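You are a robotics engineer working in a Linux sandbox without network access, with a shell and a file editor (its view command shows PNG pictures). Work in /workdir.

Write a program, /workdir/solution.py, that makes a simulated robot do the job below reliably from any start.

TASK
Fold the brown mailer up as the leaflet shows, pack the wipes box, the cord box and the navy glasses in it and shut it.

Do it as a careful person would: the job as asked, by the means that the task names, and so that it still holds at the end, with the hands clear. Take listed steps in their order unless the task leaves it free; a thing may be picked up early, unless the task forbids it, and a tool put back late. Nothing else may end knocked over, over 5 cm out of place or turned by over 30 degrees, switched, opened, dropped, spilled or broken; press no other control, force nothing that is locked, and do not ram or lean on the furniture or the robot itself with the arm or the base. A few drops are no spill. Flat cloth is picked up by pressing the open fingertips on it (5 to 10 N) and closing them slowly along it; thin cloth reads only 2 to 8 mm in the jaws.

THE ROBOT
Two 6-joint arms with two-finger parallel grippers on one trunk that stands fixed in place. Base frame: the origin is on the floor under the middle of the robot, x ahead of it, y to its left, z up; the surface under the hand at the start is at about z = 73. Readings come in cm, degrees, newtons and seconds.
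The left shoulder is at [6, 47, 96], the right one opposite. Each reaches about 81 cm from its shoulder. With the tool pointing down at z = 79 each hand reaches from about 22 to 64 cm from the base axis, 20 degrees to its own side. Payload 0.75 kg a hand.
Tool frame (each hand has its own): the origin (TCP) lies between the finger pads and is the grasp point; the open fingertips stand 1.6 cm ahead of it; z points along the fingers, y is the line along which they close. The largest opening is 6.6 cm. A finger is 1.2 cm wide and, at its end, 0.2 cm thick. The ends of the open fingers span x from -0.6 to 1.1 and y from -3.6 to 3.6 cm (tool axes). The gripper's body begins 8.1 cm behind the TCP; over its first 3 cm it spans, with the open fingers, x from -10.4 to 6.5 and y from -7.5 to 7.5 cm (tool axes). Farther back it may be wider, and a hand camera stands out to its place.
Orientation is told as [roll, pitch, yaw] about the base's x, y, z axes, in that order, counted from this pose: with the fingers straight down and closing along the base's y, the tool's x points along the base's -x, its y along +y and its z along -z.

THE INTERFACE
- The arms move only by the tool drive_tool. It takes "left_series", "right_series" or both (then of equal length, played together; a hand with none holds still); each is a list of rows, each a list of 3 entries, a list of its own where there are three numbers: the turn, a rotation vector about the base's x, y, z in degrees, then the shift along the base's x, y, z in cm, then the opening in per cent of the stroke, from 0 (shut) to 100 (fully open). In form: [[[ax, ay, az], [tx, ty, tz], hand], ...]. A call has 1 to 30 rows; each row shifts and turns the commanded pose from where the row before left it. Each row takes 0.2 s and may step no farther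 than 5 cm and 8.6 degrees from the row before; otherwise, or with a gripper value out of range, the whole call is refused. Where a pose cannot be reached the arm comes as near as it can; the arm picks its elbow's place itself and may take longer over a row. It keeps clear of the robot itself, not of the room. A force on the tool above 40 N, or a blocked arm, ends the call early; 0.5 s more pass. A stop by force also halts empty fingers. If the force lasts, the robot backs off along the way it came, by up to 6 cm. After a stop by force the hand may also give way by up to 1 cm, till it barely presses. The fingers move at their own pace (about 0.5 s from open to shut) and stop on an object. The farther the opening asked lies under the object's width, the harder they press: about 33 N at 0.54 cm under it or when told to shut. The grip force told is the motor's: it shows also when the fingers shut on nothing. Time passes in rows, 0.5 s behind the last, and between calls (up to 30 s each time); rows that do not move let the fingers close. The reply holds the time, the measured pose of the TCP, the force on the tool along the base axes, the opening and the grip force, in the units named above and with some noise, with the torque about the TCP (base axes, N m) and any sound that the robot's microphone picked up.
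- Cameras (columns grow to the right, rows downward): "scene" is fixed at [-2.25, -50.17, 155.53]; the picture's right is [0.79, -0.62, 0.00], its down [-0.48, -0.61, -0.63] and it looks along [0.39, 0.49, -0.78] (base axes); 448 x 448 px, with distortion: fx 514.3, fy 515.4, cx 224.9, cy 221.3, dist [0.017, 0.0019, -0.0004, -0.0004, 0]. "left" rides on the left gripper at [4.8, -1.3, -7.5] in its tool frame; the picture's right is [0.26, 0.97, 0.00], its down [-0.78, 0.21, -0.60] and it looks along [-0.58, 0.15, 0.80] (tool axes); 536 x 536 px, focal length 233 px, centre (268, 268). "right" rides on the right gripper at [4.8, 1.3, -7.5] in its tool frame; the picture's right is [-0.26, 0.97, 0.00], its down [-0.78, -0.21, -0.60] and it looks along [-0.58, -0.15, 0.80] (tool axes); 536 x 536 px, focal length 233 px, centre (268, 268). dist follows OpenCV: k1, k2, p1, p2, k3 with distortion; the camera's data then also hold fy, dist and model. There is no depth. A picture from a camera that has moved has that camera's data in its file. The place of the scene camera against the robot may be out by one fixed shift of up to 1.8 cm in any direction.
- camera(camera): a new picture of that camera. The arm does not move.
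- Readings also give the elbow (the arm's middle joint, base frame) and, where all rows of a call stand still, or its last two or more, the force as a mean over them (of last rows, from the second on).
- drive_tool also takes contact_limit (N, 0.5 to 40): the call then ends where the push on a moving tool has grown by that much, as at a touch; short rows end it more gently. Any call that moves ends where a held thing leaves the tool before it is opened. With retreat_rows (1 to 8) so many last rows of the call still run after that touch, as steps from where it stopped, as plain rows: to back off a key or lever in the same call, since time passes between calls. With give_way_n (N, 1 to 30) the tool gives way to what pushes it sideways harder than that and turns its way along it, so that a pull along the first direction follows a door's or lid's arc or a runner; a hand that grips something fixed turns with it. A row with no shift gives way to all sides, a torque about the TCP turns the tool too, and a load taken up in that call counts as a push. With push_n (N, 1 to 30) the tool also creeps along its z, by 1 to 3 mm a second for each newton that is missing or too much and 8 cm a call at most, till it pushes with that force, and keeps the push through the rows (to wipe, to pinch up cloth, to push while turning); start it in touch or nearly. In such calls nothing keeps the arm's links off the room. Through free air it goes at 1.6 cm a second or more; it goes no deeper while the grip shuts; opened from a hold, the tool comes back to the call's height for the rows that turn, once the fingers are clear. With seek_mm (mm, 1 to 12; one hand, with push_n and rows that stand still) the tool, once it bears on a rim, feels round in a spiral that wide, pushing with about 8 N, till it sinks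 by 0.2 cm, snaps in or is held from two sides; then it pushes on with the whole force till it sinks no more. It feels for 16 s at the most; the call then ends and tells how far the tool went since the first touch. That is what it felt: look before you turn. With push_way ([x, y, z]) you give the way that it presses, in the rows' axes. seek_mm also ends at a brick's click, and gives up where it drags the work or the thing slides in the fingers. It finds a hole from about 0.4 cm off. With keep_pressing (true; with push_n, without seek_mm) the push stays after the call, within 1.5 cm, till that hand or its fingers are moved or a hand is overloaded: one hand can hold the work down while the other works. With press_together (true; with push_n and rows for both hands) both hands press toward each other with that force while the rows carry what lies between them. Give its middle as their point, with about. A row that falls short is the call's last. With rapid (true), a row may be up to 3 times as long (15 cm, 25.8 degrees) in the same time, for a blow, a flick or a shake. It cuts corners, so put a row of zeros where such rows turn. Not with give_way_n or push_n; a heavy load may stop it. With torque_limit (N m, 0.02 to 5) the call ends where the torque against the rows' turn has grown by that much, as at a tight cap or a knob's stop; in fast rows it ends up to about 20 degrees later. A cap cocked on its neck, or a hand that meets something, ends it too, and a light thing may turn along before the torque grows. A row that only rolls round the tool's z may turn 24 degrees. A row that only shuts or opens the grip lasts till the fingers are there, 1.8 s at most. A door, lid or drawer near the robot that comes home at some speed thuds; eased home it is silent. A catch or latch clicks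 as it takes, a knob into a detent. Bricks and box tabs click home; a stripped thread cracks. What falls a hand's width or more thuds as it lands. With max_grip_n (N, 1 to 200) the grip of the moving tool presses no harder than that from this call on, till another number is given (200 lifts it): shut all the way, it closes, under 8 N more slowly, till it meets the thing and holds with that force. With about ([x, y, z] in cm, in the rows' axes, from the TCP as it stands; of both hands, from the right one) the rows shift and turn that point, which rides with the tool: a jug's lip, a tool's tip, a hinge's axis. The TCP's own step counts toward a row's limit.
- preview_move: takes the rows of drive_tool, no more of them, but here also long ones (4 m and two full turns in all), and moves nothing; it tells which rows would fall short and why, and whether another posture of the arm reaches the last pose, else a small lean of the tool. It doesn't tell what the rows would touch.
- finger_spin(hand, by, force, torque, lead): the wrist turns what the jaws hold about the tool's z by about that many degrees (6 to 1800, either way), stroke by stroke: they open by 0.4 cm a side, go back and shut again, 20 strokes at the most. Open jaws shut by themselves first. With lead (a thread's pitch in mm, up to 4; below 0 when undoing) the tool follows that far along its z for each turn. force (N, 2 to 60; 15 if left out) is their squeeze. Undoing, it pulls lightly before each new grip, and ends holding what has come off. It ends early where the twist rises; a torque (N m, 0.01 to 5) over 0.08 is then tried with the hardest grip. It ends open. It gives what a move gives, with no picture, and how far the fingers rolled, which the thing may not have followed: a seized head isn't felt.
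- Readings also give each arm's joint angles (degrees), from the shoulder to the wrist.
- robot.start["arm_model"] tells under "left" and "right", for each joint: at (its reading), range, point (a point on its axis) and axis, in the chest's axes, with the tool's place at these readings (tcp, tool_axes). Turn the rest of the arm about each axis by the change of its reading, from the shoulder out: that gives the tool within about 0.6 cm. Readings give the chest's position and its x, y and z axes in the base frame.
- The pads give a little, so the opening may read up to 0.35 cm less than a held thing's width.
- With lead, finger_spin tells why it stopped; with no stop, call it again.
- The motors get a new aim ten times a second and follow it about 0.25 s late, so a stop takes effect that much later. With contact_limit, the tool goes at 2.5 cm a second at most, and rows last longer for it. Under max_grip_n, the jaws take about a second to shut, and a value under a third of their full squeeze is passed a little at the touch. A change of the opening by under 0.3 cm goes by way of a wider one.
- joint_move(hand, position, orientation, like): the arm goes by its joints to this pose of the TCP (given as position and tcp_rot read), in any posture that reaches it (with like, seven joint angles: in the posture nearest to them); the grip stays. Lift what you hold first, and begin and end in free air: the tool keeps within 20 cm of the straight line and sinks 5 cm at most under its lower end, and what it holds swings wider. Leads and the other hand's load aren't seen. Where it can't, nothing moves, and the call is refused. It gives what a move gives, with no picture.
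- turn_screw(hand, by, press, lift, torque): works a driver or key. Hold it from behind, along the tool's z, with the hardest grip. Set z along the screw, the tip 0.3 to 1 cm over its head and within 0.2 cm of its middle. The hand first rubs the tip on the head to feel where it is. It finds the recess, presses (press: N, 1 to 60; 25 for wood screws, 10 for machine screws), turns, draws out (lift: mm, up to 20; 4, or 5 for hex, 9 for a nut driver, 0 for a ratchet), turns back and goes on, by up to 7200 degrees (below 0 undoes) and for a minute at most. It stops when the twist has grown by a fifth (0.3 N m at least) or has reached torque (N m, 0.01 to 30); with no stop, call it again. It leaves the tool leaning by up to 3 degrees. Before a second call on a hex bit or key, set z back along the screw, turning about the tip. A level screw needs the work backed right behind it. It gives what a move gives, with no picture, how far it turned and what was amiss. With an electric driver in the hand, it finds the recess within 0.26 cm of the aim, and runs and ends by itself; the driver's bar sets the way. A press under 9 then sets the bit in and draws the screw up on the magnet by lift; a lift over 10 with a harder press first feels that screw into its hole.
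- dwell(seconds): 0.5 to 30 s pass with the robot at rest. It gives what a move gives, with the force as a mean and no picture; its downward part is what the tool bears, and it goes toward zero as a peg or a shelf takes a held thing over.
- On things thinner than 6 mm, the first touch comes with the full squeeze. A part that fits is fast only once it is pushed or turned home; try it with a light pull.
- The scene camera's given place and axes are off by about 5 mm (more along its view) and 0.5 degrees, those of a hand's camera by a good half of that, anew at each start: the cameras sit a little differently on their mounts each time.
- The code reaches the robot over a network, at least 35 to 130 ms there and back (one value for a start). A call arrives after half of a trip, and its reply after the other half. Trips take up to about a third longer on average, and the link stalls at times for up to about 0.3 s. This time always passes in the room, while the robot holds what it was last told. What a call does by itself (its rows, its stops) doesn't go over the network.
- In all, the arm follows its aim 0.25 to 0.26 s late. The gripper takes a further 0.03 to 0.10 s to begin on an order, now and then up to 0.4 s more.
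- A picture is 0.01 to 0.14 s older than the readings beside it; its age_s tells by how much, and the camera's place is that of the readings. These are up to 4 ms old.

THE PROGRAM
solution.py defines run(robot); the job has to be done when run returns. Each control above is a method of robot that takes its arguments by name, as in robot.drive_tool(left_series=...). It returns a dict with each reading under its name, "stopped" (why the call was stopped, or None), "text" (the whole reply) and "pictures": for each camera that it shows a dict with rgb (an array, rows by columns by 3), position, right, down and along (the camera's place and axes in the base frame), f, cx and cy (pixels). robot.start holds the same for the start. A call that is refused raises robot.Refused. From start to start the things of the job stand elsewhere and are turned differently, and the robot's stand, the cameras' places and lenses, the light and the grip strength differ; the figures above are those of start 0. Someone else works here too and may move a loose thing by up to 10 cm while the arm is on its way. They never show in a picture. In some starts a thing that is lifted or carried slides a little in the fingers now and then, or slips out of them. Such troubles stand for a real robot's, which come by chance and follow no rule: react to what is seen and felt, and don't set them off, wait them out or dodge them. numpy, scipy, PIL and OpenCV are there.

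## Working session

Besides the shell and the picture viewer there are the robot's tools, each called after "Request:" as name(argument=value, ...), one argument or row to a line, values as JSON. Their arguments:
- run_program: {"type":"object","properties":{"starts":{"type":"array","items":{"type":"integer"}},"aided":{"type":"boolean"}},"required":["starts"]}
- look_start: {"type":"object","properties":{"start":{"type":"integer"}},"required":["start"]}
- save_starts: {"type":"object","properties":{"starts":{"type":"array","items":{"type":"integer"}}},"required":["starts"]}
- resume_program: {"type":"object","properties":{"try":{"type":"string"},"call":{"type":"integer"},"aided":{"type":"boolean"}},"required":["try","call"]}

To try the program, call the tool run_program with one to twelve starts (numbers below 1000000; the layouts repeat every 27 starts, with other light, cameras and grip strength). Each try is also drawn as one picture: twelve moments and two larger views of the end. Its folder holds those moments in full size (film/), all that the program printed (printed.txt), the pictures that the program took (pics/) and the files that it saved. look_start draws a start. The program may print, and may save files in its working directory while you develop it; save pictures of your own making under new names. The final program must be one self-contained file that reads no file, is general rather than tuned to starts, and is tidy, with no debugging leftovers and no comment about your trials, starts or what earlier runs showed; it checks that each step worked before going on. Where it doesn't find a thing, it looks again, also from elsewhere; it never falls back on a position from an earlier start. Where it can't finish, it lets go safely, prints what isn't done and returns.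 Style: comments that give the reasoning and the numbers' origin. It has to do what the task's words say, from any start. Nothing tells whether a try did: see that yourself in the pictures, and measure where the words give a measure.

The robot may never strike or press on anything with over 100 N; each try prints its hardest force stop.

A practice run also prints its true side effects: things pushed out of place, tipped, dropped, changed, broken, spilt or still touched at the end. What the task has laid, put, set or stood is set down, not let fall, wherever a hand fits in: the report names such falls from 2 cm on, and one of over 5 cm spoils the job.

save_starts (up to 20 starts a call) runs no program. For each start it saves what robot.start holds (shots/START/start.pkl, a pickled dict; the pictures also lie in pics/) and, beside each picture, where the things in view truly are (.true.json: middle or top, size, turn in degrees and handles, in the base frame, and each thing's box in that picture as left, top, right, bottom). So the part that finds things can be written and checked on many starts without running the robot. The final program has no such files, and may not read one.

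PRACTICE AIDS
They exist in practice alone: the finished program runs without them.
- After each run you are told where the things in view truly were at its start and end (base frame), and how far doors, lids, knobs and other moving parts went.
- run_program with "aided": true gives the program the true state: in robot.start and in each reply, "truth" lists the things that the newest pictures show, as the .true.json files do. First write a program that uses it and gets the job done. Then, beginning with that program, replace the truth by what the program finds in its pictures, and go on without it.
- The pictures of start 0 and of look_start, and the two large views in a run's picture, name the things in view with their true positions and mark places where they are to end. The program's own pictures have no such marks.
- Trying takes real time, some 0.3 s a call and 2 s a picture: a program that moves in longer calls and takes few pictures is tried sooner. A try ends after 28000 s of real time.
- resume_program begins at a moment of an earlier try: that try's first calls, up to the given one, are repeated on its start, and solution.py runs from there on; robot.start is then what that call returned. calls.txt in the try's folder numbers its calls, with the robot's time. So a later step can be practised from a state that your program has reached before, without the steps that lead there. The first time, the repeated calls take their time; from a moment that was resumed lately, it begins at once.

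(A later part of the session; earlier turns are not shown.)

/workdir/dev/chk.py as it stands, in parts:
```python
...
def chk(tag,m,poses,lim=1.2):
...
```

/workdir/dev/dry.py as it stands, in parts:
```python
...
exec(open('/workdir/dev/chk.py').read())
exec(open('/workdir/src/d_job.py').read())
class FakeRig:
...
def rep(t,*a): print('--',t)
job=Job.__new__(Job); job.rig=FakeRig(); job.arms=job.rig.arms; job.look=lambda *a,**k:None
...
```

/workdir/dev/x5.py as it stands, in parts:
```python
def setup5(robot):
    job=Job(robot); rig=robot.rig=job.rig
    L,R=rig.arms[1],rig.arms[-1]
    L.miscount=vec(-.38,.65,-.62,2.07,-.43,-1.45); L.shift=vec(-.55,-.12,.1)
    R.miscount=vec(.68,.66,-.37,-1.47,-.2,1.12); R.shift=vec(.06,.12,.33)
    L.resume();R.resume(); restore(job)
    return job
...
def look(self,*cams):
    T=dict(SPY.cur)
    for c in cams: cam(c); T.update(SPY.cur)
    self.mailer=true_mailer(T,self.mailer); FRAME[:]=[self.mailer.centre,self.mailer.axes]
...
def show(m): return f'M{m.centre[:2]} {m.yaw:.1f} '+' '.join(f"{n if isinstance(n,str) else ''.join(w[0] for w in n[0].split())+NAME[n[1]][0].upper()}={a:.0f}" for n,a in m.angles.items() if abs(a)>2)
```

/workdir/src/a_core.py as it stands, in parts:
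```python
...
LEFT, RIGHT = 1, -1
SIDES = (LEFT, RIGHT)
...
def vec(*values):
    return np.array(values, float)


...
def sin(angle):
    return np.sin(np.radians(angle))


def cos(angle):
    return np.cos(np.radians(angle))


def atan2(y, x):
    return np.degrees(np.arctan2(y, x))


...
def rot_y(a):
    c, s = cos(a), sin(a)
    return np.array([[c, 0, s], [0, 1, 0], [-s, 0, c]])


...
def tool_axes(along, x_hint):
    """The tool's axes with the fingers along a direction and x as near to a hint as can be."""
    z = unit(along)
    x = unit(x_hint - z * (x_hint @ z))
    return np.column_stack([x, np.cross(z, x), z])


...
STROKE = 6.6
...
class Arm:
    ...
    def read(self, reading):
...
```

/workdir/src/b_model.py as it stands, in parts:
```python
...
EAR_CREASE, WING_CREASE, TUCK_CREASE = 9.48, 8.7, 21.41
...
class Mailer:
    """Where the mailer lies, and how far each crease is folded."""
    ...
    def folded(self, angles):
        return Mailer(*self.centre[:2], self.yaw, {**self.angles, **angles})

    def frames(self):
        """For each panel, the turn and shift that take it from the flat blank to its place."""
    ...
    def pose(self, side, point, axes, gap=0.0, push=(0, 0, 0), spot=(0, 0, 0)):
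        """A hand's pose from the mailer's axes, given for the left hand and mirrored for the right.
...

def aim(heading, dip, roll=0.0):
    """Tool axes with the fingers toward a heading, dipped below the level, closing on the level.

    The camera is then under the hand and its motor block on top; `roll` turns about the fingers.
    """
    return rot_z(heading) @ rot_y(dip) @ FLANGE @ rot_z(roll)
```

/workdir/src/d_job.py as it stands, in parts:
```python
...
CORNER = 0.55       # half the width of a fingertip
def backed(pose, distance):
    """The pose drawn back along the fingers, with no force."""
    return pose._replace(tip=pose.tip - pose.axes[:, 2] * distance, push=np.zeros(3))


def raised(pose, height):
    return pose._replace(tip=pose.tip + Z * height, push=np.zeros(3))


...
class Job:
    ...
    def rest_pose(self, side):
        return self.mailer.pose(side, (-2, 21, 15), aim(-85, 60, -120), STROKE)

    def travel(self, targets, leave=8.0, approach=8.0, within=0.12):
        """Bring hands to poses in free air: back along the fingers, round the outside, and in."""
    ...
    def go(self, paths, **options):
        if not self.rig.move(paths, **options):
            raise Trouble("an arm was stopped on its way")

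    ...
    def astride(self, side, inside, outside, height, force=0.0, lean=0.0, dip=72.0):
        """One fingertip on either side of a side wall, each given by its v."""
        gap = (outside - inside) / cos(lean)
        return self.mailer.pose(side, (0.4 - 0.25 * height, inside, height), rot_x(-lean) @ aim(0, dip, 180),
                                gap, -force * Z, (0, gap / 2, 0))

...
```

Request:
resume_program(
  try="051_start5",
  call=243,
  aided=true,
)

```text
start 5: the program ran to its end; ended at 561 s after 24 calls; force stops 0; side effects: none; picture: runs/053_start5/film.png
truly, at the start (base frame, cm): brown mailer middle [33.8, 1.3, 73.1], turned -87.0 degrees; wipes box middle [56.7, -19.9, 73.8], turned 136.0 degrees; brown mailer inside top [34.2, 1.4, 73.3], turned -87.0 degrees; cord box middle [57.9, 21.3, 73.8], turned 0.0 degrees; navy glasses middle [33.9, -26.8, 74.3], turned -11.0 degrees; brown mailer left outer wall middle [33.1, 14.3, 73.1], turned to -0.0 degrees (shut 90.0, open 0.0); brown mailer left back ear middle [41.3, 13.5, 73.1], turned to 0.0 degrees (shut 90.0, open 0.0); brown mailer left wall top middle [32.9, 17.8, 73.1], turned to -0.0 degrees (shut 90.0, open 0.0); brown mailer back wall middle [42.1, 1.8, 73.1], turned to -0.0 degrees (shut 90.0, open 0.0); brown mailer left front ear middle [25.0, 12.6, 73.1], turned to -0.0 degrees (shut 90.0, open 0.0); brown mailer front wall middle [25.5, 0.9, 73.1], turned to -0.0 degrees (shut 90.0, open 0.0); navy glasses right temple middle [33.5, -25.9, 73.8], turned to 87.6 degrees (shut 88.0, open 0.0); brown mailer left inner wall middle [32.7, 21.2, 73.1], turned to -0.0 degrees (shut 90.0, open 0.0); navy glasses left temple middle [34.5, -26.0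, 73.2], turned to 85.0 degrees (shut 85.0, open 0.0); brown mailer left lid wing middle [49.6, 13.2, 73.1], turned to 0.0 degrees (shut 90.0, open 0.0); orange sunglasses middle [39.6, -44.9, 73.9], turned -87.0 degrees
truly, at the end (base frame, cm): brown mailer middle [35.6, 1.9, 73.1], turned -85.0 degrees; wipes box middle [56.7, -19.9, 73.8], turned 136.0 degrees; brown mailer inside top [36.0, 2.0, 73.3], turned -85.0 degrees; cord box middle [57.9, 21.3, 73.8], turned 0.0 degrees; navy glasses middle [33.6, -27.1, 74.3], turned -12.0 degrees; brown mailer left lid wing middle [41.8, 13.5, 84.1], turned to -1.1 degrees (shut 90.0, open 0.0); brown mailer left wall top middle [34.8, 11.4, 79.5], turned to 77.6 degrees (shut 90.0, open 0.0); brown mailer right lid wing middle [43.5, -8.5, 84.2], turned to 0.0 degrees (shut 90.0, open 0.0); brown mailer right wall top middle [36.3, -7.6, 79.4], turned to 91.3 degrees (shut 90.0, open 0.0); navy glasses right temple middle [33.3, -26.1, 73.8], turned to 87.7 degrees (shut 88.0, open 0.0); navy glasses left temple middle [34.2, -26.3, 73.2], turned to 85.0 degrees (shut 85.0, open 0.0); brown mailer left outer wall middle [34.8, 11.8, 76.3], turned to 89.7 degrees (shut 90.0, open 0.0); brown mailer left front ear middle [31.8, 11.2, 76.2], turned to 89.4 degrees (shut 90.0, open 0.0); brown mailer left inner wall middle [34.9, 11.1, 76.5], turned to 101.6 degrees (shut 90.0, open 0.0); brown mailer left back ear middle [37.9, 11.7, 76.3], turned to 89.4 degrees (shut 90.0, open 0.0); brown mailer right outer wall middle [36.4, -7.9, 76.3], turned to 89.5 degrees (shut 90.0, open 0.0)
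truly, parts that move: brown mailer left outer wall turns from 90 (shut) to 0 (open) degrees: -0 at the start, -0 to 89.7 on the way, 89.7 at the end; brown mailer left back ear turns from 90 (shut) to 0 (open) degrees: 0 at the start, 0 to 89.4 on the way, 89.4 at the end; brown mailer left wall top turns from 90 (shut) to 0 (open) degrees: -0 at the start, -0 to 77.6 on the way, 77.6 at the end; brown mailer back wall turns from 90 (shut) to 0 (open) degrees: -0 at the start, -0 to 87 on the way, 87 at the end; brown mailer left front ear turns from 90 (shut) to 0 (open) degrees: -0 at the start, -0 to 89.4 on the way, 89.4 at the end; brown mailer front wall turns from 90 (shut) to 0 (open) degrees: -0 at the start, -0 to 87.6 on the way, 87.6 at the end; navy glasses right temple turns from 88 (shut) to 0 (open) degrees: 87.6 at the start, 87.6 to 87.7 on the way, 87.7 at the end; brown mailer left inner wall turns from 90 (shut) to 0 (open) degrees: -0 at the start, -0 to 101.6 on the way, 101.6 at the end
247 50: r p[ -1.36 -10.08 7.39] e[0.17 0.11 0.13] F[-2. -3. 1.] g3.88 | M[36.0, 1.3, 73.1] 4 t0 bw=87 fw=88 lbe=89 lfe=89 liw=102 low=90 lwt=78 rfe=89 riw=15 row=84 rwt=56
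248 5.5: r p[-1.11 -8.92 5.3 ] e[-0.13 0.18 -0.06] F[-2. -2. 3.] g3.9 | M[36.1, 1.3, 73.1] 4 t0 bw=87 lbe=89 lfe=89 liw=102 low=90 lwt=78 rbe=90 rfe=90 riw=24 row=90 rwt=96
249 1.3: r p[ 0.17 -8.31 1.53] e[0.09 0.59 0.23] F[-1. 0. 2.] g3.58 | M[36.1, 1.3, 73.1] 4 t0 bw=87 lbe=89 lfe=89 liw=102 low=90 lwt=78 rbe=89 rfe=89 riw=56 row=89 rwt=98
250 pinched: r p[ 0.17 -9.54 1.72] e[ 0.22 -0.06 -0.08] F[ 3. 11. -5.] g0.88 | M[36.0, 1.2, 73.1] 4 t0 bw=87 lbe=89 lfe=89 liw=102 low=90 lwt=78 rbe=90 rfe=90 riw=110 row=90 rwt=70
  # 251 ['heard: click']
251 slid: r p[ 0.1 -9.54 0.37] e[-0.15 -0.06 -0.23] F[-5. -4. 15.] g0.9 | M[36.0, 1.2, 73.1] 4 t0 bw=87 lbe=89 lfe=89 liw=102 low=90 lwt=78 rbe=90 rfe=90 riw=98 row=90 rwt=82
253 open: r p[ 0.06 -9.43 0.81] e[-0.11 0.07 -0.09] F[ 1. 2. -2.] g3.4 | M[36.0, 1.2, 73.1] 4 t0 bw=87 lbe=89 lfe=89 liw=102 low=90 lwt=78 rbe=89 rfe=89 riw=97 row=90 rwt=82
259 top: r p[-1.33 -9.29 6.64] e[-0.03 0.06 -0.16] F[-3. -1. 14.] g0.0 | M[36.0, 1.2, 73.1] 4 t0 bw=87 lbe=89 lfe=89 liw=102 low=90 lwt=78 rbe=90 rfe=90 riw=88 row=90 rwt=91
260 off: r p[-1.73 -9.34 8.28] e[0. 0. 0.] F[ 1. 2. -0.] g0.0 | M[36.0, 1.2, 73.1] 4 t0 bw=87 fw=88 lbe=89 lfe=89 liw=102 low=90 lwt=78 rfe=89 riw=88 row=90 rwt=91
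267 M[35.6 1.9] 4.8 front=88 back=87 lid=-16 beL=89 feL=89 oL=90 tL=78 iL=102 beR=77 feR=89 oR=90 tR=91 iR=88: | M[35.6, 1.9, 73.1] 5 t0 lbe=89 lfe=89 liw=102 llw=-1 low=90 lwt=78 row=90 rwt=91
```

```bash
cd /workdir
python3 - <<'P'
s=open('src/b_model.py').read()
s=s.replace('''

def aim(''','''
    def on(self, side, panel, point, axes, gap=0.0, push=(0, 0, 0)):
        """The same for a hand that rides on a panel: point and axes are those on the flat blank."""
        fold = self.axes.T @ self.frames()[panel][0]
        return self.pose(side, self.point(panel, *point), fold @ axes, gap, push)


def aim(''')
open('src/b_model.py','w').write(s)
s=open('src/d_job.py').read()
s+='''
    # ------------------------------------------------------------ shutting

    def crease_wings(self):
        mailer = self.mailer

        def grip(side, wing, lid, gap=0.0):
            bent = mailer.folded({("wing", LEFT): wing, "lid": lid})
            return bent.on(side, ("wing", LEFT), (16.4, 10.6), tool_axes(vec(-sin(55), -cos(55), 0), Y), gap)

        lid = mailer.angles["lid"]
        first = {side: grip(side, mailer.angles["wing", side], lid, 3.5) for side in SIDES}
        self.travel(first, leave=0, approach=7, within=0.25)
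        self.go({side: pose._replace(gap=0.0) for side, pose in first.items()}, rest=2)
        rep('grip', *SIDES)
        self.go({LEFT: [grip(LEFT, a, lid) for a in (20, 40, 60, 80, 96, 112)],
                 RIGHT: [grip(RIGHT, a, lid) for a in (20, 35, 50, 50, 50, 50)]})
        rep('left', *SIDES)
        self.go({LEFT: [grip(LEFT, a, lid) for a in (90, 70, 55, 55)],
                 RIGHT: [grip(RIGHT, a, lid) for a in (60, 80, 96, 112)]})
        rep('right', *SIDES)
        self.go({RIGHT: [grip(RIGHT, a, lid) for a in (90, 70, 55)]})
        last = {side: grip(side, 55, lid, 3.0) for side in SIDES}
        self.go(last, rest=2)
        self.go({side: backed(pose, 7) for side, pose in last.items()}, free=True)
        rep('off')

    def crease_tuck(self):
        mailer = self.mailer

        def grips(way, gap=0.0):
            return {side: [mailer.folded({"tuck": tuck, "lid": lid}).on(
                side, "tuck", (24.3, 4.4), tool_axes(-Y, -X), gap) for tuck, lid in way] for side in SIDES}

        tuck, lid = mailer.angles["tuck"], mailer.angles["lid"]
        self.travel({side: poses[0] for side, poses in grips([(tuck, lid)], 3.5).items()}, leave=0, approach=7, within=0.25)
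        self.go(grips([(tuck, lid)]), rest=2)
        rep('grip', *SIDES)
        self.go(grips(np.linspace((tuck, lid), (115, 0), 8)))
        rep('tuck', *SIDES)
        self.go(grips(np.linspace((100, 0), (50, 50), 6)), pace=1.5)
        rep('lid', *SIDES)
        self.go(grips(np.linspace((50, 50), (58, 15), 4)), pace=1.5)
        last = grips([(58, 15)], 3.0)
        self.go(last, rest=2)
        self.go({side: backed(poses[0], 8) for side, poses in last.items()}, free=True)
        rep('off')

    def enter_wings(self):
        mailer = self.mailer

        def push(side, wing, lid, force=0.0, clear=0.0):
            point = mailer.folded({("wing", LEFT): wing, "lid": lid}).point(("wing", LEFT), 18.3, 11.2, 0)
            return mailer.pose(side, point + clear * Y, aim(-95, 25), push=(0, -force, -force / 3), spot=(-CORNER, 0, 0))

        lid = mailer.angles["lid"]
        self.travel({side: push(side, mailer.angles["wing", side], lid, clear=1.2) for side in SIDES}, leave=0, approach=4, within=0.2)
        self.go({side: [push(side, mailer.angles["wing", side], lid), push(side, 78, min(lid, 16), 1.5), push(side, 100, min(lid, 16), 3)]
                 for side in SIDES}, pace=0.4, rest=1)
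        rep('in', *SIDES)
        self.go({side: [push(side, 100, a, 3) for a in (25, 38, 50)] for side in SIDES}, pace=0.5, rest=1)
        rep('down', *SIDES)
        self.go({side: [push(side, 90, 48), push(side, 90, 48, clear=4)] for side in SIDES}, pace=1, free=True)
        rep('off')

    def enter_tuck(self, side=RIGHT):
        mailer = self.mailer

        def ridge(tuck, lid, clear=0.0, force=0.0):
            bent = mailer.folded({"tuck": tuck, "lid": lid})
            far, near = bent.point("lid", TUCK_CREASE - 3.7, 0, 0), bent.point("tuck", TUCK_CREASE + 3.3, 0, 0)
            across = far - near
            return mailer.pose(side, (far + near) / 2 + clear * Z, rot_y(-atan2(across[2], across[0])) @ aim(-90, 85, 180),
                               np.linalg.norm(across), -force * Z)

        tuck, lid = mailer.angles["tuck"], mailer.angles["lid"]
        self.travel({side: ridge(tuck, lid, 1.0), -side: self.rest_pose(-side)}, leave=0, approach=4, within=0.2)
        self.go({side: [ridge(tuck, lid), ridge(tuck + 15, 47, force=2), ridge(95, 48, force=2), ridge(118, 50, force=2)]}, pace=0.3, turn_pace=2, rest=2)
        rep('pinched', side)
        self.go({side: [ridge(118, 60, force=3), ridge(112, 68, force=3)]}, pace=0.4, rest=1)
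        rep('entered', side)

        def on_lid(lid, force, gap):
            point = mailer.folded({"lid": lid}).point("lid", TUCK_CREASE - 3.7, 0, 0)
            return mailer.pose(side, point, rot_y(np.interp(lid, (68, 85), (-22, 5))) @ aim(-90, 85, 180), gap, -force * Z, (0, -gap / 2, 0))
        self.go({side: [on_lid(70, 3, 5.5), on_lid(78, 4, 5.5), on_lid(85, 5, 5.5), on_lid(93, 8, 5.5)]}, pace=0.5, rest=2)
        rep('shut', side)
        self.go({side: [raised(on_lid(92, 0, 5.5), 6)]}, pace=1, free=True)
        rep('off')
'''
open('src/d_job.py','w').write(s)
P
cat > dev/c2.py <<'E'
exec(open('/workdir/dev/chk.py').read())
EARS=lambda a:{(k,s):a for k in('back ear','front ear') for s in SIDES}
SIDEW=lambda a:{(k,s):a for k in('outer','top','inner') for s in SIDES}
W=lambda a,b:{('wing',1):a,('wing',-1):b}
M=Mailer(37,0,0,{'back':88,'front':88,'lid':-16,**EARS(90),**SIDEW(90)})
for a,b in((0,0),(50,50),(112,50),(90,60),(70,80)):
    m=M.folded(W(a,b))
    chk(f'wing {a} {b}',m,{s:M.folded({('wing',1):w}).on(s,('wing',1),(16.4,10.6),tool_axes(vec(-sin(55),-cos(55),0),Y),.3) for s,w in((1,a),(-1,b))})
for x in(-X,X):
  for t,l,g in((0,-16,3.5),(60,-8,.3),(115,0,.3),(50,50,.3),(58,15,3)):
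    m=M.folded({**W(55,55),'tuck':t,'lid':l})
    chk(f'tuck {t} {l}',m,{1:m.on(1,'tuck',(24.3,4.4),tool_axes(-Y,x),g)})
E
python3 dev/c2.py; python3 dev/dry.py "start(Mailer(37,0,0,{'back':88,'front':88,'lid':40,'tuck':58,('wing',1):89,('wing',-1):89,**EARS(90),**SIDEW(90)})); job.enter_tuck()" | cut -c1-200
```

```text
wing 0 0: [l q[-29 39 81 -44 64 76]] [r q[ 29 39 81 44 64 -76]] hands 15.7 block/block
wing 50 50: [l q[-41 26 96 -16 37 6]] [r q[41 26 96 16 37 -6]] hands 12.2 rail/rail
wing 112 50: [l q[-55 43 64 20 75 -80]] [r q[41 26 96 16 37 -6]] hands 3.3 rail/rail
wing 90 60: [l q[-52 33 82 16 56 -60]] [r q[45 26 95 5 38 14]] hands 5.9 rail/rail
wing 70 80: [l q[-48 28 92 5 42 -33]] [r q[ 50 30 88 -12 48 48]] hands 5.6 rail/rail
tuck 0 -16: [l q[ -28 44 93 -111 72 122]]
tuck 60 -8: [l q[ -30 40 104 -115 73 -163] fin-1/wing=-0.7]
tuck 115 0: [l q[ -32 43 107 -118 74 -94] fin-1/lid=-0.3 fin-1/wing=-2.5]
tuck 50 50: [l q[ -39 42 121 -128 79 -96] fin-1/wing=-0.3]
tuck 58 15: [l q[ -34 37 113 -120 74 -134] fin-1/wing=-1.5]
tuck 0 -16: [l q[ -28 44 93 -111 72 -58]]
tuck 60 -8: [l q[ -30 40 104 -115 73 17] fin+1/wing=-0.6]
tuck 115 0: [l q[ -32 43 107 -118 74 86] fin+1/lid=-0.3 fin+1/wing=-2.4]
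tuck 50 50: [l q[ -39 42 121 -128 79 84] fin+1/wing=-0.3]
tuck 58 15: [l q[ -34 37 113 -120 74 46] fin+1/wing=-1.4]
[ -2. -21. 15.]: [l q[-29 5 124 -40 41 -35]] [r q[ 29 5 124 40 41 35]] hands 36.6 tip/tip
[ -2. -21. 15.]: [l q[-29 5 124 -40 41 -35]] [r q[ 29 5 124 40 41 35]] hands 36.6 tip/tip
[ -2. -22. 13.]: [l q[-27 2 124 -38 44 -37]] [r q[ 24 18 109 34 64 66]] hands 39.0 fin-1/cam
[ 0.5 -0.3 17.4]: [l q[-25 -1 123 -36 48 -38]] [r q[ 48 66 11 24 114 147]] hands 15.9 fin-1/cam
[-1.2 0. 13.8]: [l q[-29 5 124 -40 41 -35]] [r q[ 49 64 21 23 107 145]] hands 13.1 fin-1/cam
[-1.2 0. 12.8]: [l q[-29 5 124 -40 41 -35]] [r q[ 49 64 24 23 104 144]] hands 13.1 fin-1/cam
[-1.8 0. 11.5]: [l q[-29 5 124 -40 41 -35]] [r q[ 54 49 52 12 82 142] fin-1/tuck=-1.9] hands 12.6 fin-1/cam
[-1.5 0. 10.9]: [l q[-29 5 124 -40 41 -35]] [r q[ 57 44 62 3 70 146] fin-1/tuck=-2.1] hands 12.6 fin-1/cam
[-1.1 0. 10.3]: [l q[-29 5 124 -40 41 -35]] [r q[ 61 40 71 -9 59 154] fin+1/lid=-2.5 fin-1/tuck=-2.2] hands 12.6 fin-1/cam
-- pinched
[-1.7 0. 9.2]: [l q[-29 5 124 -40 41 -35]] [r q[ 65 38 79 -23 51 166] fin+1/lid=-2.2 fin+1/tuck=-0.4 fin-1/tuck=-0.3] hands 12.8 tip/cam
[-2.1 0. 8.2]: [l q[-29 5 124 -40 41 -35]] [r q[ 67 38 83 -32 47 176]!! fin+1/lid=-1.0 fin+1/tuck=-1.8] hands 13.1 tip/cam
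-- entered
[-3. 0. 8.]: [l q[-29 5 124 -40 41 -35]] [r q[ 65 39 80 -19 50 165] fin+1/lid=-1.8 fin+1/tuck=-1.0] hands 12.9 tip/cam
[-3.4 0. 7.8]: [l q[-29 5 124 -40 41 -35]] [r q[ 61 42 73 -3 58 152] fin+1/lid=-2.8 fin+1/tuck=-0.1] hands 12.6 tip/cam
[-3.6 0. 7.6]: [l q[-29 5 124 -40 41 -35]] [r q[ 57 46 65 7 68 145] fin+1/lid=-4.0 fin-1/tuck=-0.2] hands 12.5 tip/cam
[-3.6 0. 6.7]: [l q[-29 5 124 -40 41 -35]] [r q[ 57 47 65 8 67 144] fin+1/lid=-4.3 cam/lid=1.0 fin-1/tuck=-0.1 cam/tuck=1.0] hands 12.5 tip/cam
-- shut
[-3.6 0. 12.8]: [l q[-29 5 124 -40 41 -35]] [r q[ 57 42 61 7 75 146] fin+1/lid=-0.2] hands 12.6 fin-1/cam
-- off
```

```bash
cd /workdir && python3 - <<'P'
s=open('src/d_job.py').read()
s=s.replace("(16.4, 10.6), tool_axes","(15.7, 11.6), tool_axes").replace('''        lid = mailer.angles["lid"]
        first = {side: grip(side, mailer.angles["wing", side], lid, 3.5) for side in SIDES}''','''        first = {side: grip(side, mailer.angles["wing", side], mailer.angles["lid"], 3.5) for side in SIDES}
        lid = min(mailer.angles["lid"], 5)''')
s=s.replace("(20, 40, 60, 80, 96, 112)","(20, 40, 60, 75, 90, 104)").replace("(20, 35, 50, 50, 50, 50)","(20, 40, 55, 60, 60, 60)").replace("(90, 70, 55, 55)","(90, 70, 55, 50)").replace("(60, 80, 96, 112)","(60, 75, 90, 104)").replace("(90, 70, 55)]","(85, 65, 50)]").replace("grip(side, 55, lid, 3.0)","grip(side, 50, lid, 3.0)")
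s=s.replace("(24.3, 4.4), tool_axes(-Y, -X)","(25.0, 5.0), tool_axes(vec(-sin(12), -cos(12), 0), X)")
s=s.replace("np.linspace((100, 0), (50, 50), 6)","np.linspace((100, 0), (50, 38), 6)").replace("np.linspace((50, 50), (58, 15), 4)","np.linspace((50, 38), (56, 8), 4)").replace("grips([(58, 15)], 3.0)","grips([(56, 8)], 3.0)")
s=s.replace("aim(-90, 85, 180)","aim(-90, 72)").replace("-force * Z, (0, -gap / 2, 0))","-force * Z, (0, gap / 2, 0))")
open('src/d_job.py','w').write(s)
P
cat > dev/c2.py <<'E'
exec(open('/workdir/dev/chk.py').read())
EARS=lambda a:{(k,s):a for k in('back ear','front ear') for s in SIDES}
SIDEW=lambda a:{(k,s):a for k in('outer','top','inner') for s in SIDES}
W=lambda a,b:{('wing',1):a,('wing',-1):b}
M=Mailer(37,0,0,{'back':88,'front':88,'lid':5,'tuck':58,**EARS(90),**SIDEW(90)})
for a,b in((0,0),(40,40),(60,55),(104,60),(70,75)):
    m=M.folded(W(a,b))
    chk(f'wing {a} {b}',m,{s:M.folded({('wing',1):w}).on(s,('wing',1),(15.7,11.6),tool_axes(vec(-sin(55),-cos(55),0),Y),.3) for s,w in((1,a),(-1,b))})
for t,l,g in((0,-16,3.5),(60,-8,.3),(115,0,.3),(50,38,.3),(58,8,3)):
    m=M.folded({'tuck':t,'lid':l})
    chk(f'tuck {t} {l}',m,{1:m.on(1,'tuck',(25,5),tool_axes(vec(-sin(12),-cos(12),0),X),g)})
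E
python3 dev/c2.py; python3 dev/dry.py "start(Mailer(37,0,0,{'back':88,'front':88,'lid':8,'tuck':58,('wing',1):50,('wing',-1):50,**EARS(90),**SIDEW(90)})); job.enter_wings()" | cut -c1-100
cat > dev/e33.py <<'E'
def main(robot):
    self=job=setup5(robot); job.look()
    for f in (job.crease_tuck,job.crease_wings,job.enter_wings,job.enter_tuck):
        f(); job.look('left','right','scene'); rep(show(job.mailer))
E
./mk e33 53 267
```

```text
wing 0 0: [l q[-33 27 102 -48 38 93]] [r q[ 33 27 102 48 38 -93]] hands 17.7 block/block
wing 40 40: [l q[-46 20 116 -3 8 7]!!] [r q[ 46 20 116 3 8 -7]!!] hands 14.9 block/block
wing 60 55: [l q[-54 21 113 57 19 -74]] [r q[ 52 21 115 -53 15 66]] hands 11.1 rail/rail
wing 104 60: [l q[ -64 34 90 46 56 -105] fin-1/tuck=-0.4 rail/tuck=0.1] [r q[ 54 21 113 -57 19 74]] hands 3.8 rail/rail
wing 70 75: [l q[-58 23 110 57 27 -85]] [r q[ 59 25 108 -56 32 89]] hands 6.7 rail/rail
tuck 0 -16: [l q[-26 39 90 -95 65 -70]]
tuck 60 -8: [l q[ -33 31 113 -122 60 21]]
tuck 115 0: [l q[ -36 43 115 -136 79 97] rail/wing=1.0]
tuck 50 38: [l q[ -43 36 128 -144 76 77]]
tuck 58 8: [l q[ -37 30 120 -131 64 43]]
[-2. 21. 15.]: [l q[-29 5 124 -40 41 -35]] [r q[ 29 5 124 40 41 35]] hands 36.6 tip/tip
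[-2. 21. 15.]: [l q[-29 5 124 -40 41 -35]] [r q[ 29 5 124 40 41 35]] hands 36.6 tip/tip
[-2. 22. 13.]: [l q[-17 14 124 -61 54 57]] [r q[ 17 14 124 61 54 -57]] hands 41.3 tip/tip
[ 3.2 15.5 14.3]: [l q[-19 28 114 -84 62 137]] [r q[ 19 28 114 84 62 -137]] hands 30.4 tip/tip
[ 2.9 11.9 12.6]: [l q[-24 31 111 -88 59 138]] [r q[ 24 31 111 88 59 -138]] hands 23.2 tip/tip
[ 2.9 10.7 12.6]: [l q[-25 32 110 -89 58 137]] [r q[ 25 32 110 89 58 -137]] hands 20.8 tip/tip
[ 2.3 9.6 12.5]: [l q[-27 32 110 -91 57 137] fin-1/wing=-1.0 fin+1/wing=0.1] [r q[ 27 32 110 91 57 -
[ 2.2 8.6 12.5]: [l q[-28 32 109 -91 56 137] fin-1/wing=-2.0 fin+1/wing=-2.1] [r q[ 28 32 109 91 56 
-- in
[ 0.4 8.6 11.3]: [l q[-30 32 113 -95 56 141] fin+1/wing=-1.7] [r q[ 30 32 113 95 56 -141] fin-1/wing
[-0.6 8.6 10. ]: [l q[-30 34 115 -98 56 145] fin+1/wing=-1.2] [r q[ 30 34 115 98 56 -145] fin-1/wing
[-1.4 8.6 8.7]: [l q[ -31 35 116 -100 56 148] fin+1/wing=-0.4] [r q[ 31 35 116 100 56 -148] fin-1/wi
-- down
[-1.3 9.1 8.9]: [l q[-30 35 116 -99 56 148] fin+1/wing=-0.4] [r q[ 30 35 116 99 56 -148] fin-1/wing=
[-1.3 13.1 8.9]: [l q[-25 33 121 -96 59 151]] [r q[ 25 33 121 96 59 -151]] hands 25.7 tip/tip
-- off
```

```bash
cd /workdir && python3 - <<'P'
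s=open('src/d_job.py').read()
s=s.replace('min(mailer.angles["lid"], 5)','min(mailer.angles["lid"], -12)').replace("90, 104)","88, 100)")
a=s.index("        self.go(grips(np.linspace((tuck, lid), (115, 0), 8)))"); b=s.index("        self.go(last, rest=2)\n        self.go({side: backed(poses[0], 8)")
s=s[:a]+'''        self.go(grips(np.linspace((tuck, lid), (118, lid), 8)))
        rep('tuck', *SIDES)
        self.go(grips(np.linspace((100, lid), (58, lid), 4)))
        last = grips([(58, lid)], 3.0)
'''+s[b:]
s=s.replace('''push(side, 78, min(lid, 16), 1.5), push(side, 100, min(lid, 16), 3)]''','''push(side, 78, lid + 3, 1.5), push(side, 98, lid + 8, 3)]''')
s=s.replace('''        self.go({side: [push(side, 100, a, 3) for a in (25, 38, 50)] for side in SIDES}, pace=0.5, rest=1)
''','''        self.go({side: [push(side, 100, a, 3) for a in (2, 15)] for side in SIDES}, pace=0.5, rest=1)
        rep('15', *SIDES)
        self.go({side: [push(side, 100, a, 3) for a in (25, 38, 50)] for side in SIDES}, pace=0.5, rest=1)
''')
open('src/d_job.py','w').write(s)
P
./mk e33 53 267
```

```text
(no output)
```

Request:
resume_program(
  try="053_start5",
  call=267,
  aided=true,
)

```text
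start 5: the program ran to its end; ended at 630 s after 35 calls; force stops 0; side effects: order box right dust is still touched; picture: runs/054_start5/film.png
truly, at the start (base frame, cm): brown mailer middle [33.8, 1.3, 73.1], turned -87.0 degrees; wipes box middle [56.7, -19.9, 73.8], turned 136.0 degrees; brown mailer inside top [34.2, 1.4, 73.3], turned -87.0 degrees; cord box middle [57.9, 21.3, 73.8], turned 0.0 degrees; navy glasses middle [33.9, -26.8, 74.3], turned -11.0 degrees; brown mailer left outer wall middle [33.1, 14.3, 73.1], turned to -0.0 degrees (shut 90.0, open 0.0); brown mailer left back ear middle [41.3, 13.5, 73.1], turned to 0.0 degrees (shut 90.0, open 0.0); brown mailer left wall top middle [32.9, 17.8, 73.1], turned to -0.0 degrees (shut 90.0, open 0.0); brown mailer back wall middle [42.1, 1.8, 73.1], turned to -0.0 degrees (shut 90.0, open 0.0); brown mailer left front ear middle [25.0, 12.6, 73.1], turned to -0.0 degrees (shut 90.0, open 0.0); brown mailer front wall middle [25.5, 0.9, 73.1], turned to -0.0 degrees (shut 90.0, open 0.0); navy glasses right temple middle [33.5, -25.9, 73.8], turned to 87.6 degrees (shut 88.0, open 0.0); brown mailer left inner wall middle [32.7, 21.2, 73.1], turned to -0.0 degrees (shut 90.0, open 0.0); navy glasses left temple middle [34.5, -26.0, 73.2], turned to 85.0 degrees (shut 85.0, open 0.0); brown mailer left lid wing middle [49.6, 13.2, 73.1], turned to 0.0 degrees (shut 90.0, open 0.0); orange sunglasses middle [39.6, -44.9, 73.9], turned -87.0 degrees
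truly, at the end (base frame, cm): brown mailer middle [27.4, 4.9, 73.1], turned -80.0 degrees; wipes box middle [56.7, -19.9, 73.8], turned 136.0 degrees; cord box middle [57.9, 21.3, 73.8], turned 0.0 degrees; navy glasses middle [33.6, -27.1, 74.3], turned -12.0 degrees; brown mailer right lid wing middle [34.6, -4.2, 84.7], turned to 48.1 degrees (shut 90.0, open 0.0); brown mailer tuck flap middle [34.5, 6.2, 91.1], turned to 54.5 degrees (shut 90.0, open 0.0); brown mailer right wall top middle [29.1, -4.5, 79.4], turned to 91.2 degrees (shut 90.0, open 0.0); brown mailer lid middle [34.4, 6.2, 84.1], turned to -18.0 degrees (shut 90.0, open 0.0); brown mailer left lid wing middle [31.0, 15.9, 84.7], turned to 48.8 degrees (shut 90.0, open 0.0); brown mailer right back ear middle [32.1, -3.9, 76.2], turned to 89.4 degrees (shut 90.0, open 0.0); brown mailer right outer wall middle [29.2, -4.8, 76.3], turned to 89.5 degrees (shut 90.0, open 0.0); brown mailer right inner wall middle [29.1, -4.1, 76.4], turned to 88.1 degrees (shut 90.0, open 0.0); brown mailer left wall top middle [25.7, 14.3, 79.5], turned to 77.5 degrees (shut 90.0, open 0.0); brown mailer right front ear middle [26.2, -5.0, 76.2], turned to 89.4 degrees (shut 90.0, open 0.0); brown mailer back wall middle [32.6, 5.9, 76.3], turned to 88.0 degrees (shut 90.0, open 0.0); brown mailer left outer wall middle [25.7, 14.6, 76.3], turned to 89.7 degrees (shut 90.0, open 0.0)
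truly, parts that move: brown mailer left outer wall turns from 90 (shut) to 0 (open) degrees: -0 at the start, -0 to 89.7 on the way, 89.7 at the end; brown mailer left back ear turns from 90 (shut) to 0 (open) degrees: 0 at the start, 0 to 89.4 on the way, 89.4 at the end; brown mailer left wall top turns from 90 (shut) to 0 (open) degrees: -0 at the start, -0 to 77.6 on the way, 77.5 at the end; brown mailer back wall turns from 90 (shut) to 0 (open) degrees: -0 at the start, -0 to 88 on the way, 88 at the end; brown mailer left front ear turns from 90 (shut) to 0 (open) degrees: -0 at the start, -0 to 89.4 on the way, 89.4 at the end; brown mailer front wall turns from 90 (shut) to 0 (open) degrees: -0 at the start, -0 to 87.6 on the way, 87.6 at the end; navy glasses right temple turns from 88 (shut) to 0 (open) degrees: 87.6 at the start, 87.6 to 87.7 on the way, 87.7 at the end; brown mailer left inner wall turns from 90 (shut) to 0 (open) degrees: -0 at the start, -0 to 101.7 on the way, 101.7 at the end
 F[ 2. -0. 3.] g0.2 r p[ 6.72 -11.6 10.37] e[-0.04 0. -0.12] F[-0. -0. -0.] g0.2 | M[36.1, 1.8, 73.3] 3 t1 lbe=89 liw=102 low=90 lwt=78 l=-15 rbe=89 rfe=89 riw=88 rlw=-1 row=90 rwt=91
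283 left: l p[ 4.15 8.17 11.55] e[ 0.12 -0.03 0.19] F[-1. 2. 2.] g0.2 r p[ 4.44 -10.16 11.38] e[ 0.08 -0.01 0.13] F[-2. -1. -0.] g0.2 | M[36.3, 1.7, 73.4] 4 t1 lbe=89 liw=102 llw=100 low=90 lwt=78 l=-14 rbe=89 riw=88 rlw=59 row=90 rwt=91 tf=54
284 right: l p[ 4.83 10.58 11.36] e[0.19 0.02 0.2 ] F[ 2. -1. -0.] g0.2 r p[ 3.88 -8.07 11.47] e[-0.16 0.12 0.12] F[-3. -2. -0.] g0.2 | M[36.2, 1.8, 73.4] 3 t1 lbe=89 liw=102 llw=51 low=90 lwt=78 l=-14 rbe=89 riw=88 rlw=98 row=90 rwt=91 tf=54
287 off: | M[36.2, 2.0, 73.1] 3 t0 lbe=89 liw=102 llw=49 low=90 lwt=78 l=-14 rbe=89 riw=88 rlw=48 row=90 rwt=91 tf=54
290 M[36.17 2. ] 2.8 front=88 back=87 lid=-14 tuck=54 beL=89 feL=89 oL=90 tL=78 iL=102 wL=49 beR=89 feR=89 oR=90 tR=91 iR=88 wR=48: | M[36.2, 2.0, 73.1] 3 t0 lbe=89 liw=102 llw=49 low=90 lwt=78 l=-14 rbe=89 rlw=48 row=90 rwt=91 tf=54
294 in: l p[ 4.09 8.77 13.01] e[-0.03 0.04 -0.09] F[ 2. 2. -1.] g0.0 r p[ 3.92 -8.74 13.14] e[-0.2 -0. 0.04] F[ 0. -1. -2.] g0.0 | M[32.3, 1.9, 73.2] 2 t0 lbe=89 liw=102 llw=49 low=90 lwt=78 l=-14 rbe=89 rlw=48 row=90 rwt=91 tf=54
295 15: l p[ 1.81 8.75 12.24] e[0.17 0.11 0.11] F[ 2. 1. -0.] g0.0 r p[ 1.8 -8.73 12.25] e[ 0.16 -0.09 0.13] F[ 2. -2. -0.] g0.0 | M[30.3, 1.7, 73.1] 2 t0 lbe=89 liw=102 llw=49 lwt=78 l=-16 rbe=89 riw=88 rlw=48 row=90 rwt=91 tf=54
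296 down: l p[-1.49 8.43 8.79] e[-0.28 -0.22 -0.01] F[-0. -0. 1.] g0.0 r p[-1.53 -8.36 8.98] e[-0.32 0.29 0.18] F[1. 0. 1.] g0.0 | M[27.8, 1.9, 73.1] 4 t0 lbe=89 liw=102 llw=49 low=90 lwt=78 l=-18 rbe=89 riw=88 rlw=48 row=90 rwt=91
297 off: | M[27.7, 1.9, 73.1] 4 t0 lbe=89 liw=102 llw=49 low=90 lwt=78 rbe=89 rfe=89 riw=88 rlw=48 row=90 rwt=91
300 M[27.73 1.87] 3.8 front=88 back=87 lid=-14 tuck=54 beL=89 feL=89 oL=90 tL=78 iL=102 wL=49 beR=89 feR=89 oR=90 tR=91 iR=88 wR=48: | M[27.7, 1.9, 73.1] 4 t0 lbe=89 lfe=89 liw=102 llw=49 low=90 lwt=78 rbe=89 rfe=89 riw=88 rlw=48 row=90 rwt=91
  # 302 ['right hand out of reach, approached as far as the arm can: row 2 (row 2: joint 2 at its end (1 is at the shoulder); short by 0.9 cm and 3.0 degrees)']
302 ABORT an arm was stopped on its way: l p[-2.05 22.69 17.51] e[-0.05 1.69 2.51] F[ 2. -1. -0.] g5.9 r p[ 7.05 -6.9 16.12] e[0. 0. 0.] F[-3. -4. 1.] g5.65 | M[27.4, 4.9, 73.1] 10 t0 bw=88 llw=49 low=90 lwt=78 l=-18 rbe=89 rfe=89 riw=88 rlw=48 row=90 rwt=91 tf=54
```

```bash
cd /workdir && python3 - <<'P'
s=open('src/d_job.py').read()
a=s.index("        def push(side, wing, lid, force"); b=s.index("    def enter_tuck")
s=s[:a]+'''        along = vec(-sin(40), -cos(40) * cos(18), cos(40) * sin(18))
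        axes = tool_axes(along, np.cross((0.534, -0.648, -0.543), along))

        def pushes(*way):
            return {side: [mailer.folded({"lid": lid}).on(side, "lid", vec(17.2, v, 2.7) + axes[:, 1] * gap / 2, axes, gap,
                                                          (0, -inward, -down))
                           for v, lid, gap, inward, down in way] for side in SIDES}

        lid = mailer.angles["lid"]
        self.travel({side: poses[0] for side, poses in pushes((13, lid, STROKE, 0, 0)).items()}, leave=0, approach=4, within=0.2)
        self.go(pushes((11.4, lid, STROKE, 0, 0), (10.6, lid, 6.0, 0, 0), (8.4, lid, 6.0, 3, 0)), pace=0.4, rest=1)
        rep('in', *SIDES)
        self.go(pushes((8.4, lid, 6.0, 3, 5), (8.4, lid + 15, 6.0, 3, 5)), pace=0.4, rest=1)
        rep('0', *SIDES)
        self.go(pushes((8.4, 22, 6.0, 3, 5)), pace=0.4, rest=1)
        rep('22', *SIDES)
        self.go(pushes((8.4, 38, 6.0, 3, 4), (8.4, 54, 6.0, 3, 2)), pace=0.5, rest=1)
        rep('down', *SIDES)
        self.go(pushes((9, 52, STROKE, 0, 0), (14, 46, STROKE, 0, 0)), pace=1, free=True)
        rep('off')

'''+s[b:]
open('src/d_job.py','w').write(s)
P
python3 dev/dry.py "start(Mailer(37,0,0,{'back':88,'front':88,'lid':-14,'tuck':58,('wing',1):50,('wing',-1):50,**EARS(90),**SIDEW(90)})); job.enter_wings()" | sed 's/\[r q.*hands/hands/'
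cat > dev/e33.py <<'E'
def main(robot):
    self=job=setup5(robot); job.look()
    for f in (job.enter_wings,job.enter_tuck):
        f(); job.look('left','right','scene'); rep(show(job.mailer))
        if job.mailer.angles['lid']<25: return
E
./mk e33 54 290
```

```text
[-2. 21. 15.]: [l q[-29 5 124 -40 41 -35]] hands 36.6 tip/tip
[-2. 21. 15.]: [l q[-29 5 124 -40 41 -35]] hands 36.6 tip/tip
[-2. 22. 13.]: [l q[-19 15 119 -52 57 67]] hands 40.4 tip/tip
[ 8.3 13.8 16.1]: [l q[-20 42 75 -56 82 143]] hands 22.8 tip/tip
[ 6.7 10.9 13.9]: [l q[-24 43 77 -58 78 144]] hands 17.0 tip/tip
[ 6.7 9.3 13.9]: [l q[-25 44 75 -59 77 142]] hands 13.8 tip/tip
[ 6.5 8.7 13.8]: [l q[-26 44 75 -59 77 142]] hands 12.9 tip/tip
[ 6.5 6.5 13.8]: [l q[-28 46 71 -59 76 139] fin-1/wing=-2.5] hands 8.5 tip/tip
-- in
[ 6.5 6.5 13.8]: [l q[-28 46 71 -59 76 139] fin-1/wing=-2.5] hands 8.5 tip/tip
[ 4.6 6.5 13.8]: [l q[-31 36 86 -59 61 153] fin+1/tuck=-2.7 fin-1/wing=-1.9] hands 8.5 tip/tip
-- 0
[ 2. 6.5 13. ]: [l q[-37 26 104 -68 39 176]!! fin+1/tuck=-1.3] hands 8.5 tip/tip
-- 22
[ 0.3 6.5 11.9]: [l q[ -42 22 116 -94 24 -150]] hands 8.5 tip/tip
[-1. 6.5 10.2]: [l q[ -48 23 124 -148 24 -89]] hands 8.5 tip/tip
-- down
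[-0.9 6.9 10.7]: [l q[ -47 22 124 -141 23 -96]] hands 9.0 tip/tip
[-0.4 11.9 11.3]: [l q[ -38 18 129 -117 27 -117]] hands 19.0 tip/tip
-- off
```

```bash
cd /workdir && cat > dev/c2.py <<'E'
exec(open('/workdir/dev/chk.py').read())
EARS=lambda a:{(k,s):a for k in('back ear','front ear') for s in SIDES}
SIDEW=lambda a:{(k,s):a for k in('outer','top','inner') for s in SIDES}
W=lambda a,b:{('wing',1):a,('wing',-1):b}
M=Mailer(37,0,0,{'back':88,'front':88,'lid':5,'tuck':58,**EARS(90),**SIDEW(90)})
along = vec(-sin(40), -cos(40) * cos(18), cos(40) * sin(18)); y=vec(0.534, -0.648, -0.543)
axes = tool_axes(along, -np.cross(y, along))
for v,l,w in((13,-16,49),(8.4,-16,100),(8.4,5,100),(8.4,25,100),(8.4,40,100),(8.4,54,100)):
    m=M.folded({**W(w,w),'lid':l})
    chk(f'{v} {l}',m,{s:m.on(s,'lid',vec(17.2,v,2.7)+y*3,axes,6) for s in (1,)})
E
python3 dev/c2.py
```

```text
13 -16: [l q[-23 44 76 -58 79 -37]]
8.4 -16: [l q[-28 48 69 -59 78 -42]]
8.4 5: [l q[-32 34 90 -60 57 -24]]
8.4 25: [l q[-38 25 107 -71 36 0]]
8.4 40: [l q[ -43 22 117 -100 23 37]]
8.4 54: [l q[ -48 23 124 -148 24 91]]
```

```bash
cd /workdir && sed -i 's/np.cross((0.534, -0.648, -0.543), along))/np.cross(along, (0.534, -0.648, -0.543)))/; s/vec(17.2, v, 2.7) + axes/vec(17.2, v, 2.7) - axes/' src/d_job.py && ./mk e33 54 290
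```

```text
(no output)
```

Request:
resume_program(
  try="054_start5",
  call=290,
  aided=true,
)

```text
start 5: the program ran to its end; ended at 624 s after 10 calls; force stops 0; side effects: none; picture: runs/055_start5/film.png
truly, at the start (base frame, cm): brown mailer middle [33.8, 1.3, 73.1], turned -87.0 degrees; wipes box middle [56.7, -19.9, 73.8], turned 136.0 degrees; brown mailer inside top [34.2, 1.4, 73.3], turned -87.0 degrees; cord box middle [57.9, 21.3, 73.8], turned 0.0 degrees; navy glasses middle [33.9, -26.8, 74.3], turned -11.0 degrees; brown mailer left outer wall middle [33.1, 14.3, 73.1], turned to -0.0 degrees (shut 90.0, open 0.0); brown mailer left back ear middle [41.3, 13.5, 73.1], turned to 0.0 degrees (shut 90.0, open 0.0); brown mailer left wall top middle [32.9, 17.8, 73.1], turned to -0.0 degrees (shut 90.0, open 0.0); brown mailer back wall middle [42.1, 1.8, 73.1], turned to -0.0 degrees (shut 90.0, open 0.0); brown mailer left front ear middle [25.0, 12.6, 73.1], turned to -0.0 degrees (shut 90.0, open 0.0); brown mailer front wall middle [25.5, 0.9, 73.1], turned to -0.0 degrees (shut 90.0, open 0.0); navy glasses right temple middle [33.5, -25.9, 73.8], turned to 87.6 degrees (shut 88.0, open 0.0); brown mailer left inner wall middle [32.7, 21.2, 73.1], turned to -0.0 degrees (shut 90.0, open 0.0); navy glasses left temple middle [34.5, -26.0, 73.2], turned to 85.0 degrees (shut 85.0, open 0.0); brown mailer left lid wing middle [49.6, 13.2, 73.1], turned to 0.0 degrees (shut 90.0, open 0.0); orange sunglasses middle [39.6, -44.9, 73.9], turned -87.0 degrees
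truly, at the end (base frame, cm): brown mailer middle [30.9, 1.9, 73.1], turned -87.0 degrees; wipes box middle [56.7, -19.9, 73.8], turned 136.0 degrees; brown mailer inside top [31.3, 1.9, 73.3], turned -87.0 degrees; cord box middle [57.9, 21.3, 73.8], turned 0.0 degrees; navy glasses middle [33.6, -27.1, 74.3], turned -12.0 degrees; brown mailer right lid wing middle [33.4, -8.0, 83.8], turned to 56.6 degrees (shut 90.0, open 0.0); brown mailer left lid wing middle [32.1, 11.5, 83.7], turned to 69.5 degrees (shut 90.0, open 0.0); brown mailer left wall top middle [30.4, 11.4, 79.5], turned to 77.4 degrees (shut 90.0, open 0.0); brown mailer right wall top middle [31.4, -7.6, 79.4], turned to 91.1 degrees (shut 90.0, open 0.0); brown mailer right back ear middle [34.2, -7.4, 76.1], turned to 89.5 degrees (shut 90.0, open 0.0); brown mailer left back ear middle [33.2, 11.5, 76.1], turned to 89.5 degrees (shut 90.0, open 0.0); brown mailer right outer wall middle [31.4, -7.9, 76.3], turned to 89.6 degrees (shut 90.0, open 0.0); brown mailer left outer wall middle [30.4, 11.7, 76.3], turned to 89.7 degrees (shut 90.0, open 0.0); brown mailer left inner wall middle [30.4, 11.0, 76.5], turned to 101.8 degrees (shut 90.0, open 0.0); brown mailer right inner wall middle [31.4, -7.2, 76.4], turned to 88.2 degrees (shut 90.0, open 0.0); brown mailer lid middle [34.7, 2.1, 84.3], turned to 13.3 degrees (shut 90.0, open 0.0)
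truly, parts that move: brown mailer left outer wall turns from 90 (shut) to 0 (open) degrees: -0 at the start, -0 to 89.7 on the way, 89.7 at the end; brown mailer left back ear turns from 90 (shut) to 0 (open) degrees: 0 at the start, 0 to 89.5 on the way, 89.5 at the end; brown mailer left wall top turns from 90 (shut) to 0 (open) degrees: -0 at the start, -0 to 77.6 on the way, 77.4 at the end; brown mailer back wall turns from 90 (shut) to 0 (open) degrees: -0 at the start, -0 to 87 on the way, 87 at the end; brown mailer left front ear turns from 90 (shut) to 0 (open) degrees: -0 at the start, -0 to 89.4 on the way, 89.4 at the end; brown mailer front wall turns from 90 (shut) to 0 (open) degrees: -0 at the start, -0 to -0 on the way, -0 at the end; navy glasses right temple turns from 88 (shut) to 0 (open) degrees: 87.6 at the start, 87.6 to 87.7 on the way, 87.7 at the end; brown mailer left inner wall turns from 90 (shut) to 0 (open) degrees: -0 at the start, -0 to 101.8 on the way, 101.8 at the end
293 in: l p[ 6.78 6.53 13.96] e[0.02 0.07 0.22] F[-3. 3. 1.] g6.05 r p[ 6.93 -6.4 13.82] e[0.17 0.05 0.08] F[-4. -4. 0.] g6.0 | M[35.4, 2.1, 73.2] 2 t1 bw=87 lbe=89 liw=102 llw=102 lwt=78 l=-16 rbe=89 riw=88 rlw=100 rwt=91 tf=54
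294 0: l p[ 4.49 6.83 13.01] e[-0.34 0.38 -0.81] F[ 2. -0. -2.] g5.97 r p[ 4.67 -6.71 12.79] e[-0.16 -0.25 -1.04] F[3. 1. 0.] g6.0 | M[34.5, 1.9, 73.3] 3 t2 lbe=89 liw=102 llw=96 lwt=78 l=-10 rbe=89 riw=88 rlw=95 row=90 rwt=91 tf=54
295 22: l p[ 1.96 6.8 12.49] e[-0.25 0.34 -0.61] F[ 1. 1. -1.] g5.97 r p[ 2.32 -6.81 12.39] e[ 0.11 -0.35 -0.71] F[ 3. -1. 0.] g6.0 | M[33.9, 1.8, 73.1] 4 t0 lbe=90 liw=102 llw=94 lwt=78 l=7 rbe=89 riw=88 rlw=96 row=90 rwt=91 tf=54
296 down: l p[-0.85 6.63 10.2 ] e[-0.03 0.18 -0.15] F[2. 0. 3.] g6.0 r p[-0.68 -6.71 10.12] e[ 0.14 -0.25 -0.23] F[ 3. -1. -0.] g6.0 | M[33.8, 1.8, 73.2] 3 t0 lbe=90 liw=102 llw=94 low=90 lwt=77 l=39 rbe=90 riw=88 rlw=100 row=90 rwt=91
297 off: | M[30.9, 1.9, 73.1] 3 t0 lbe=90 liw=102 llw=70 low=90 lwt=77 rbe=90 rfe=89 riw=88 rlw=57 row=90 rwt=91
300 M[30.9 1.9] 2.9 front=88 back=87 lid=13 tuck=54 beL=90 feL=89 oL=90 tL=77 iL=102 wL=70 beR=90 feR=89 oR=90 tR=91 iR=88 wR=57: | M[30.9, 1.9, 73.1] 3 t0 lbe=90 liw=102 llw=70 low=90 lwt=77 l=13 rbe=90 riw=88 rlw=57 row=90 rwt=91
```

```bash
cd /workdir && python3 - <<'P'
s=open('src/d_job.py').read()
s=s.replace('''        self.go(pushes((9, 52, STROKE, 0, 0), (14, 46, STROKE, 0, 0)), pace=1, free=True)
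''','''        self.go(pushes((10.8, 58, 6.0, 0, 2), (10.8, 72, 6.0, 0, 3)), pace=0.6, rest=1)
        rep('far', *SIDES)
        self.go(pushes((10.8, 55, 6.0, 0, 0), (10.8, 38, 6.0, 0, 0), (16, 30, 6.0, 0, 0)), pace=1, free=True)
''')
open('src/d_job.py','w').write(s)
P
./mk e33 54 290
```

```text
(no output)
```

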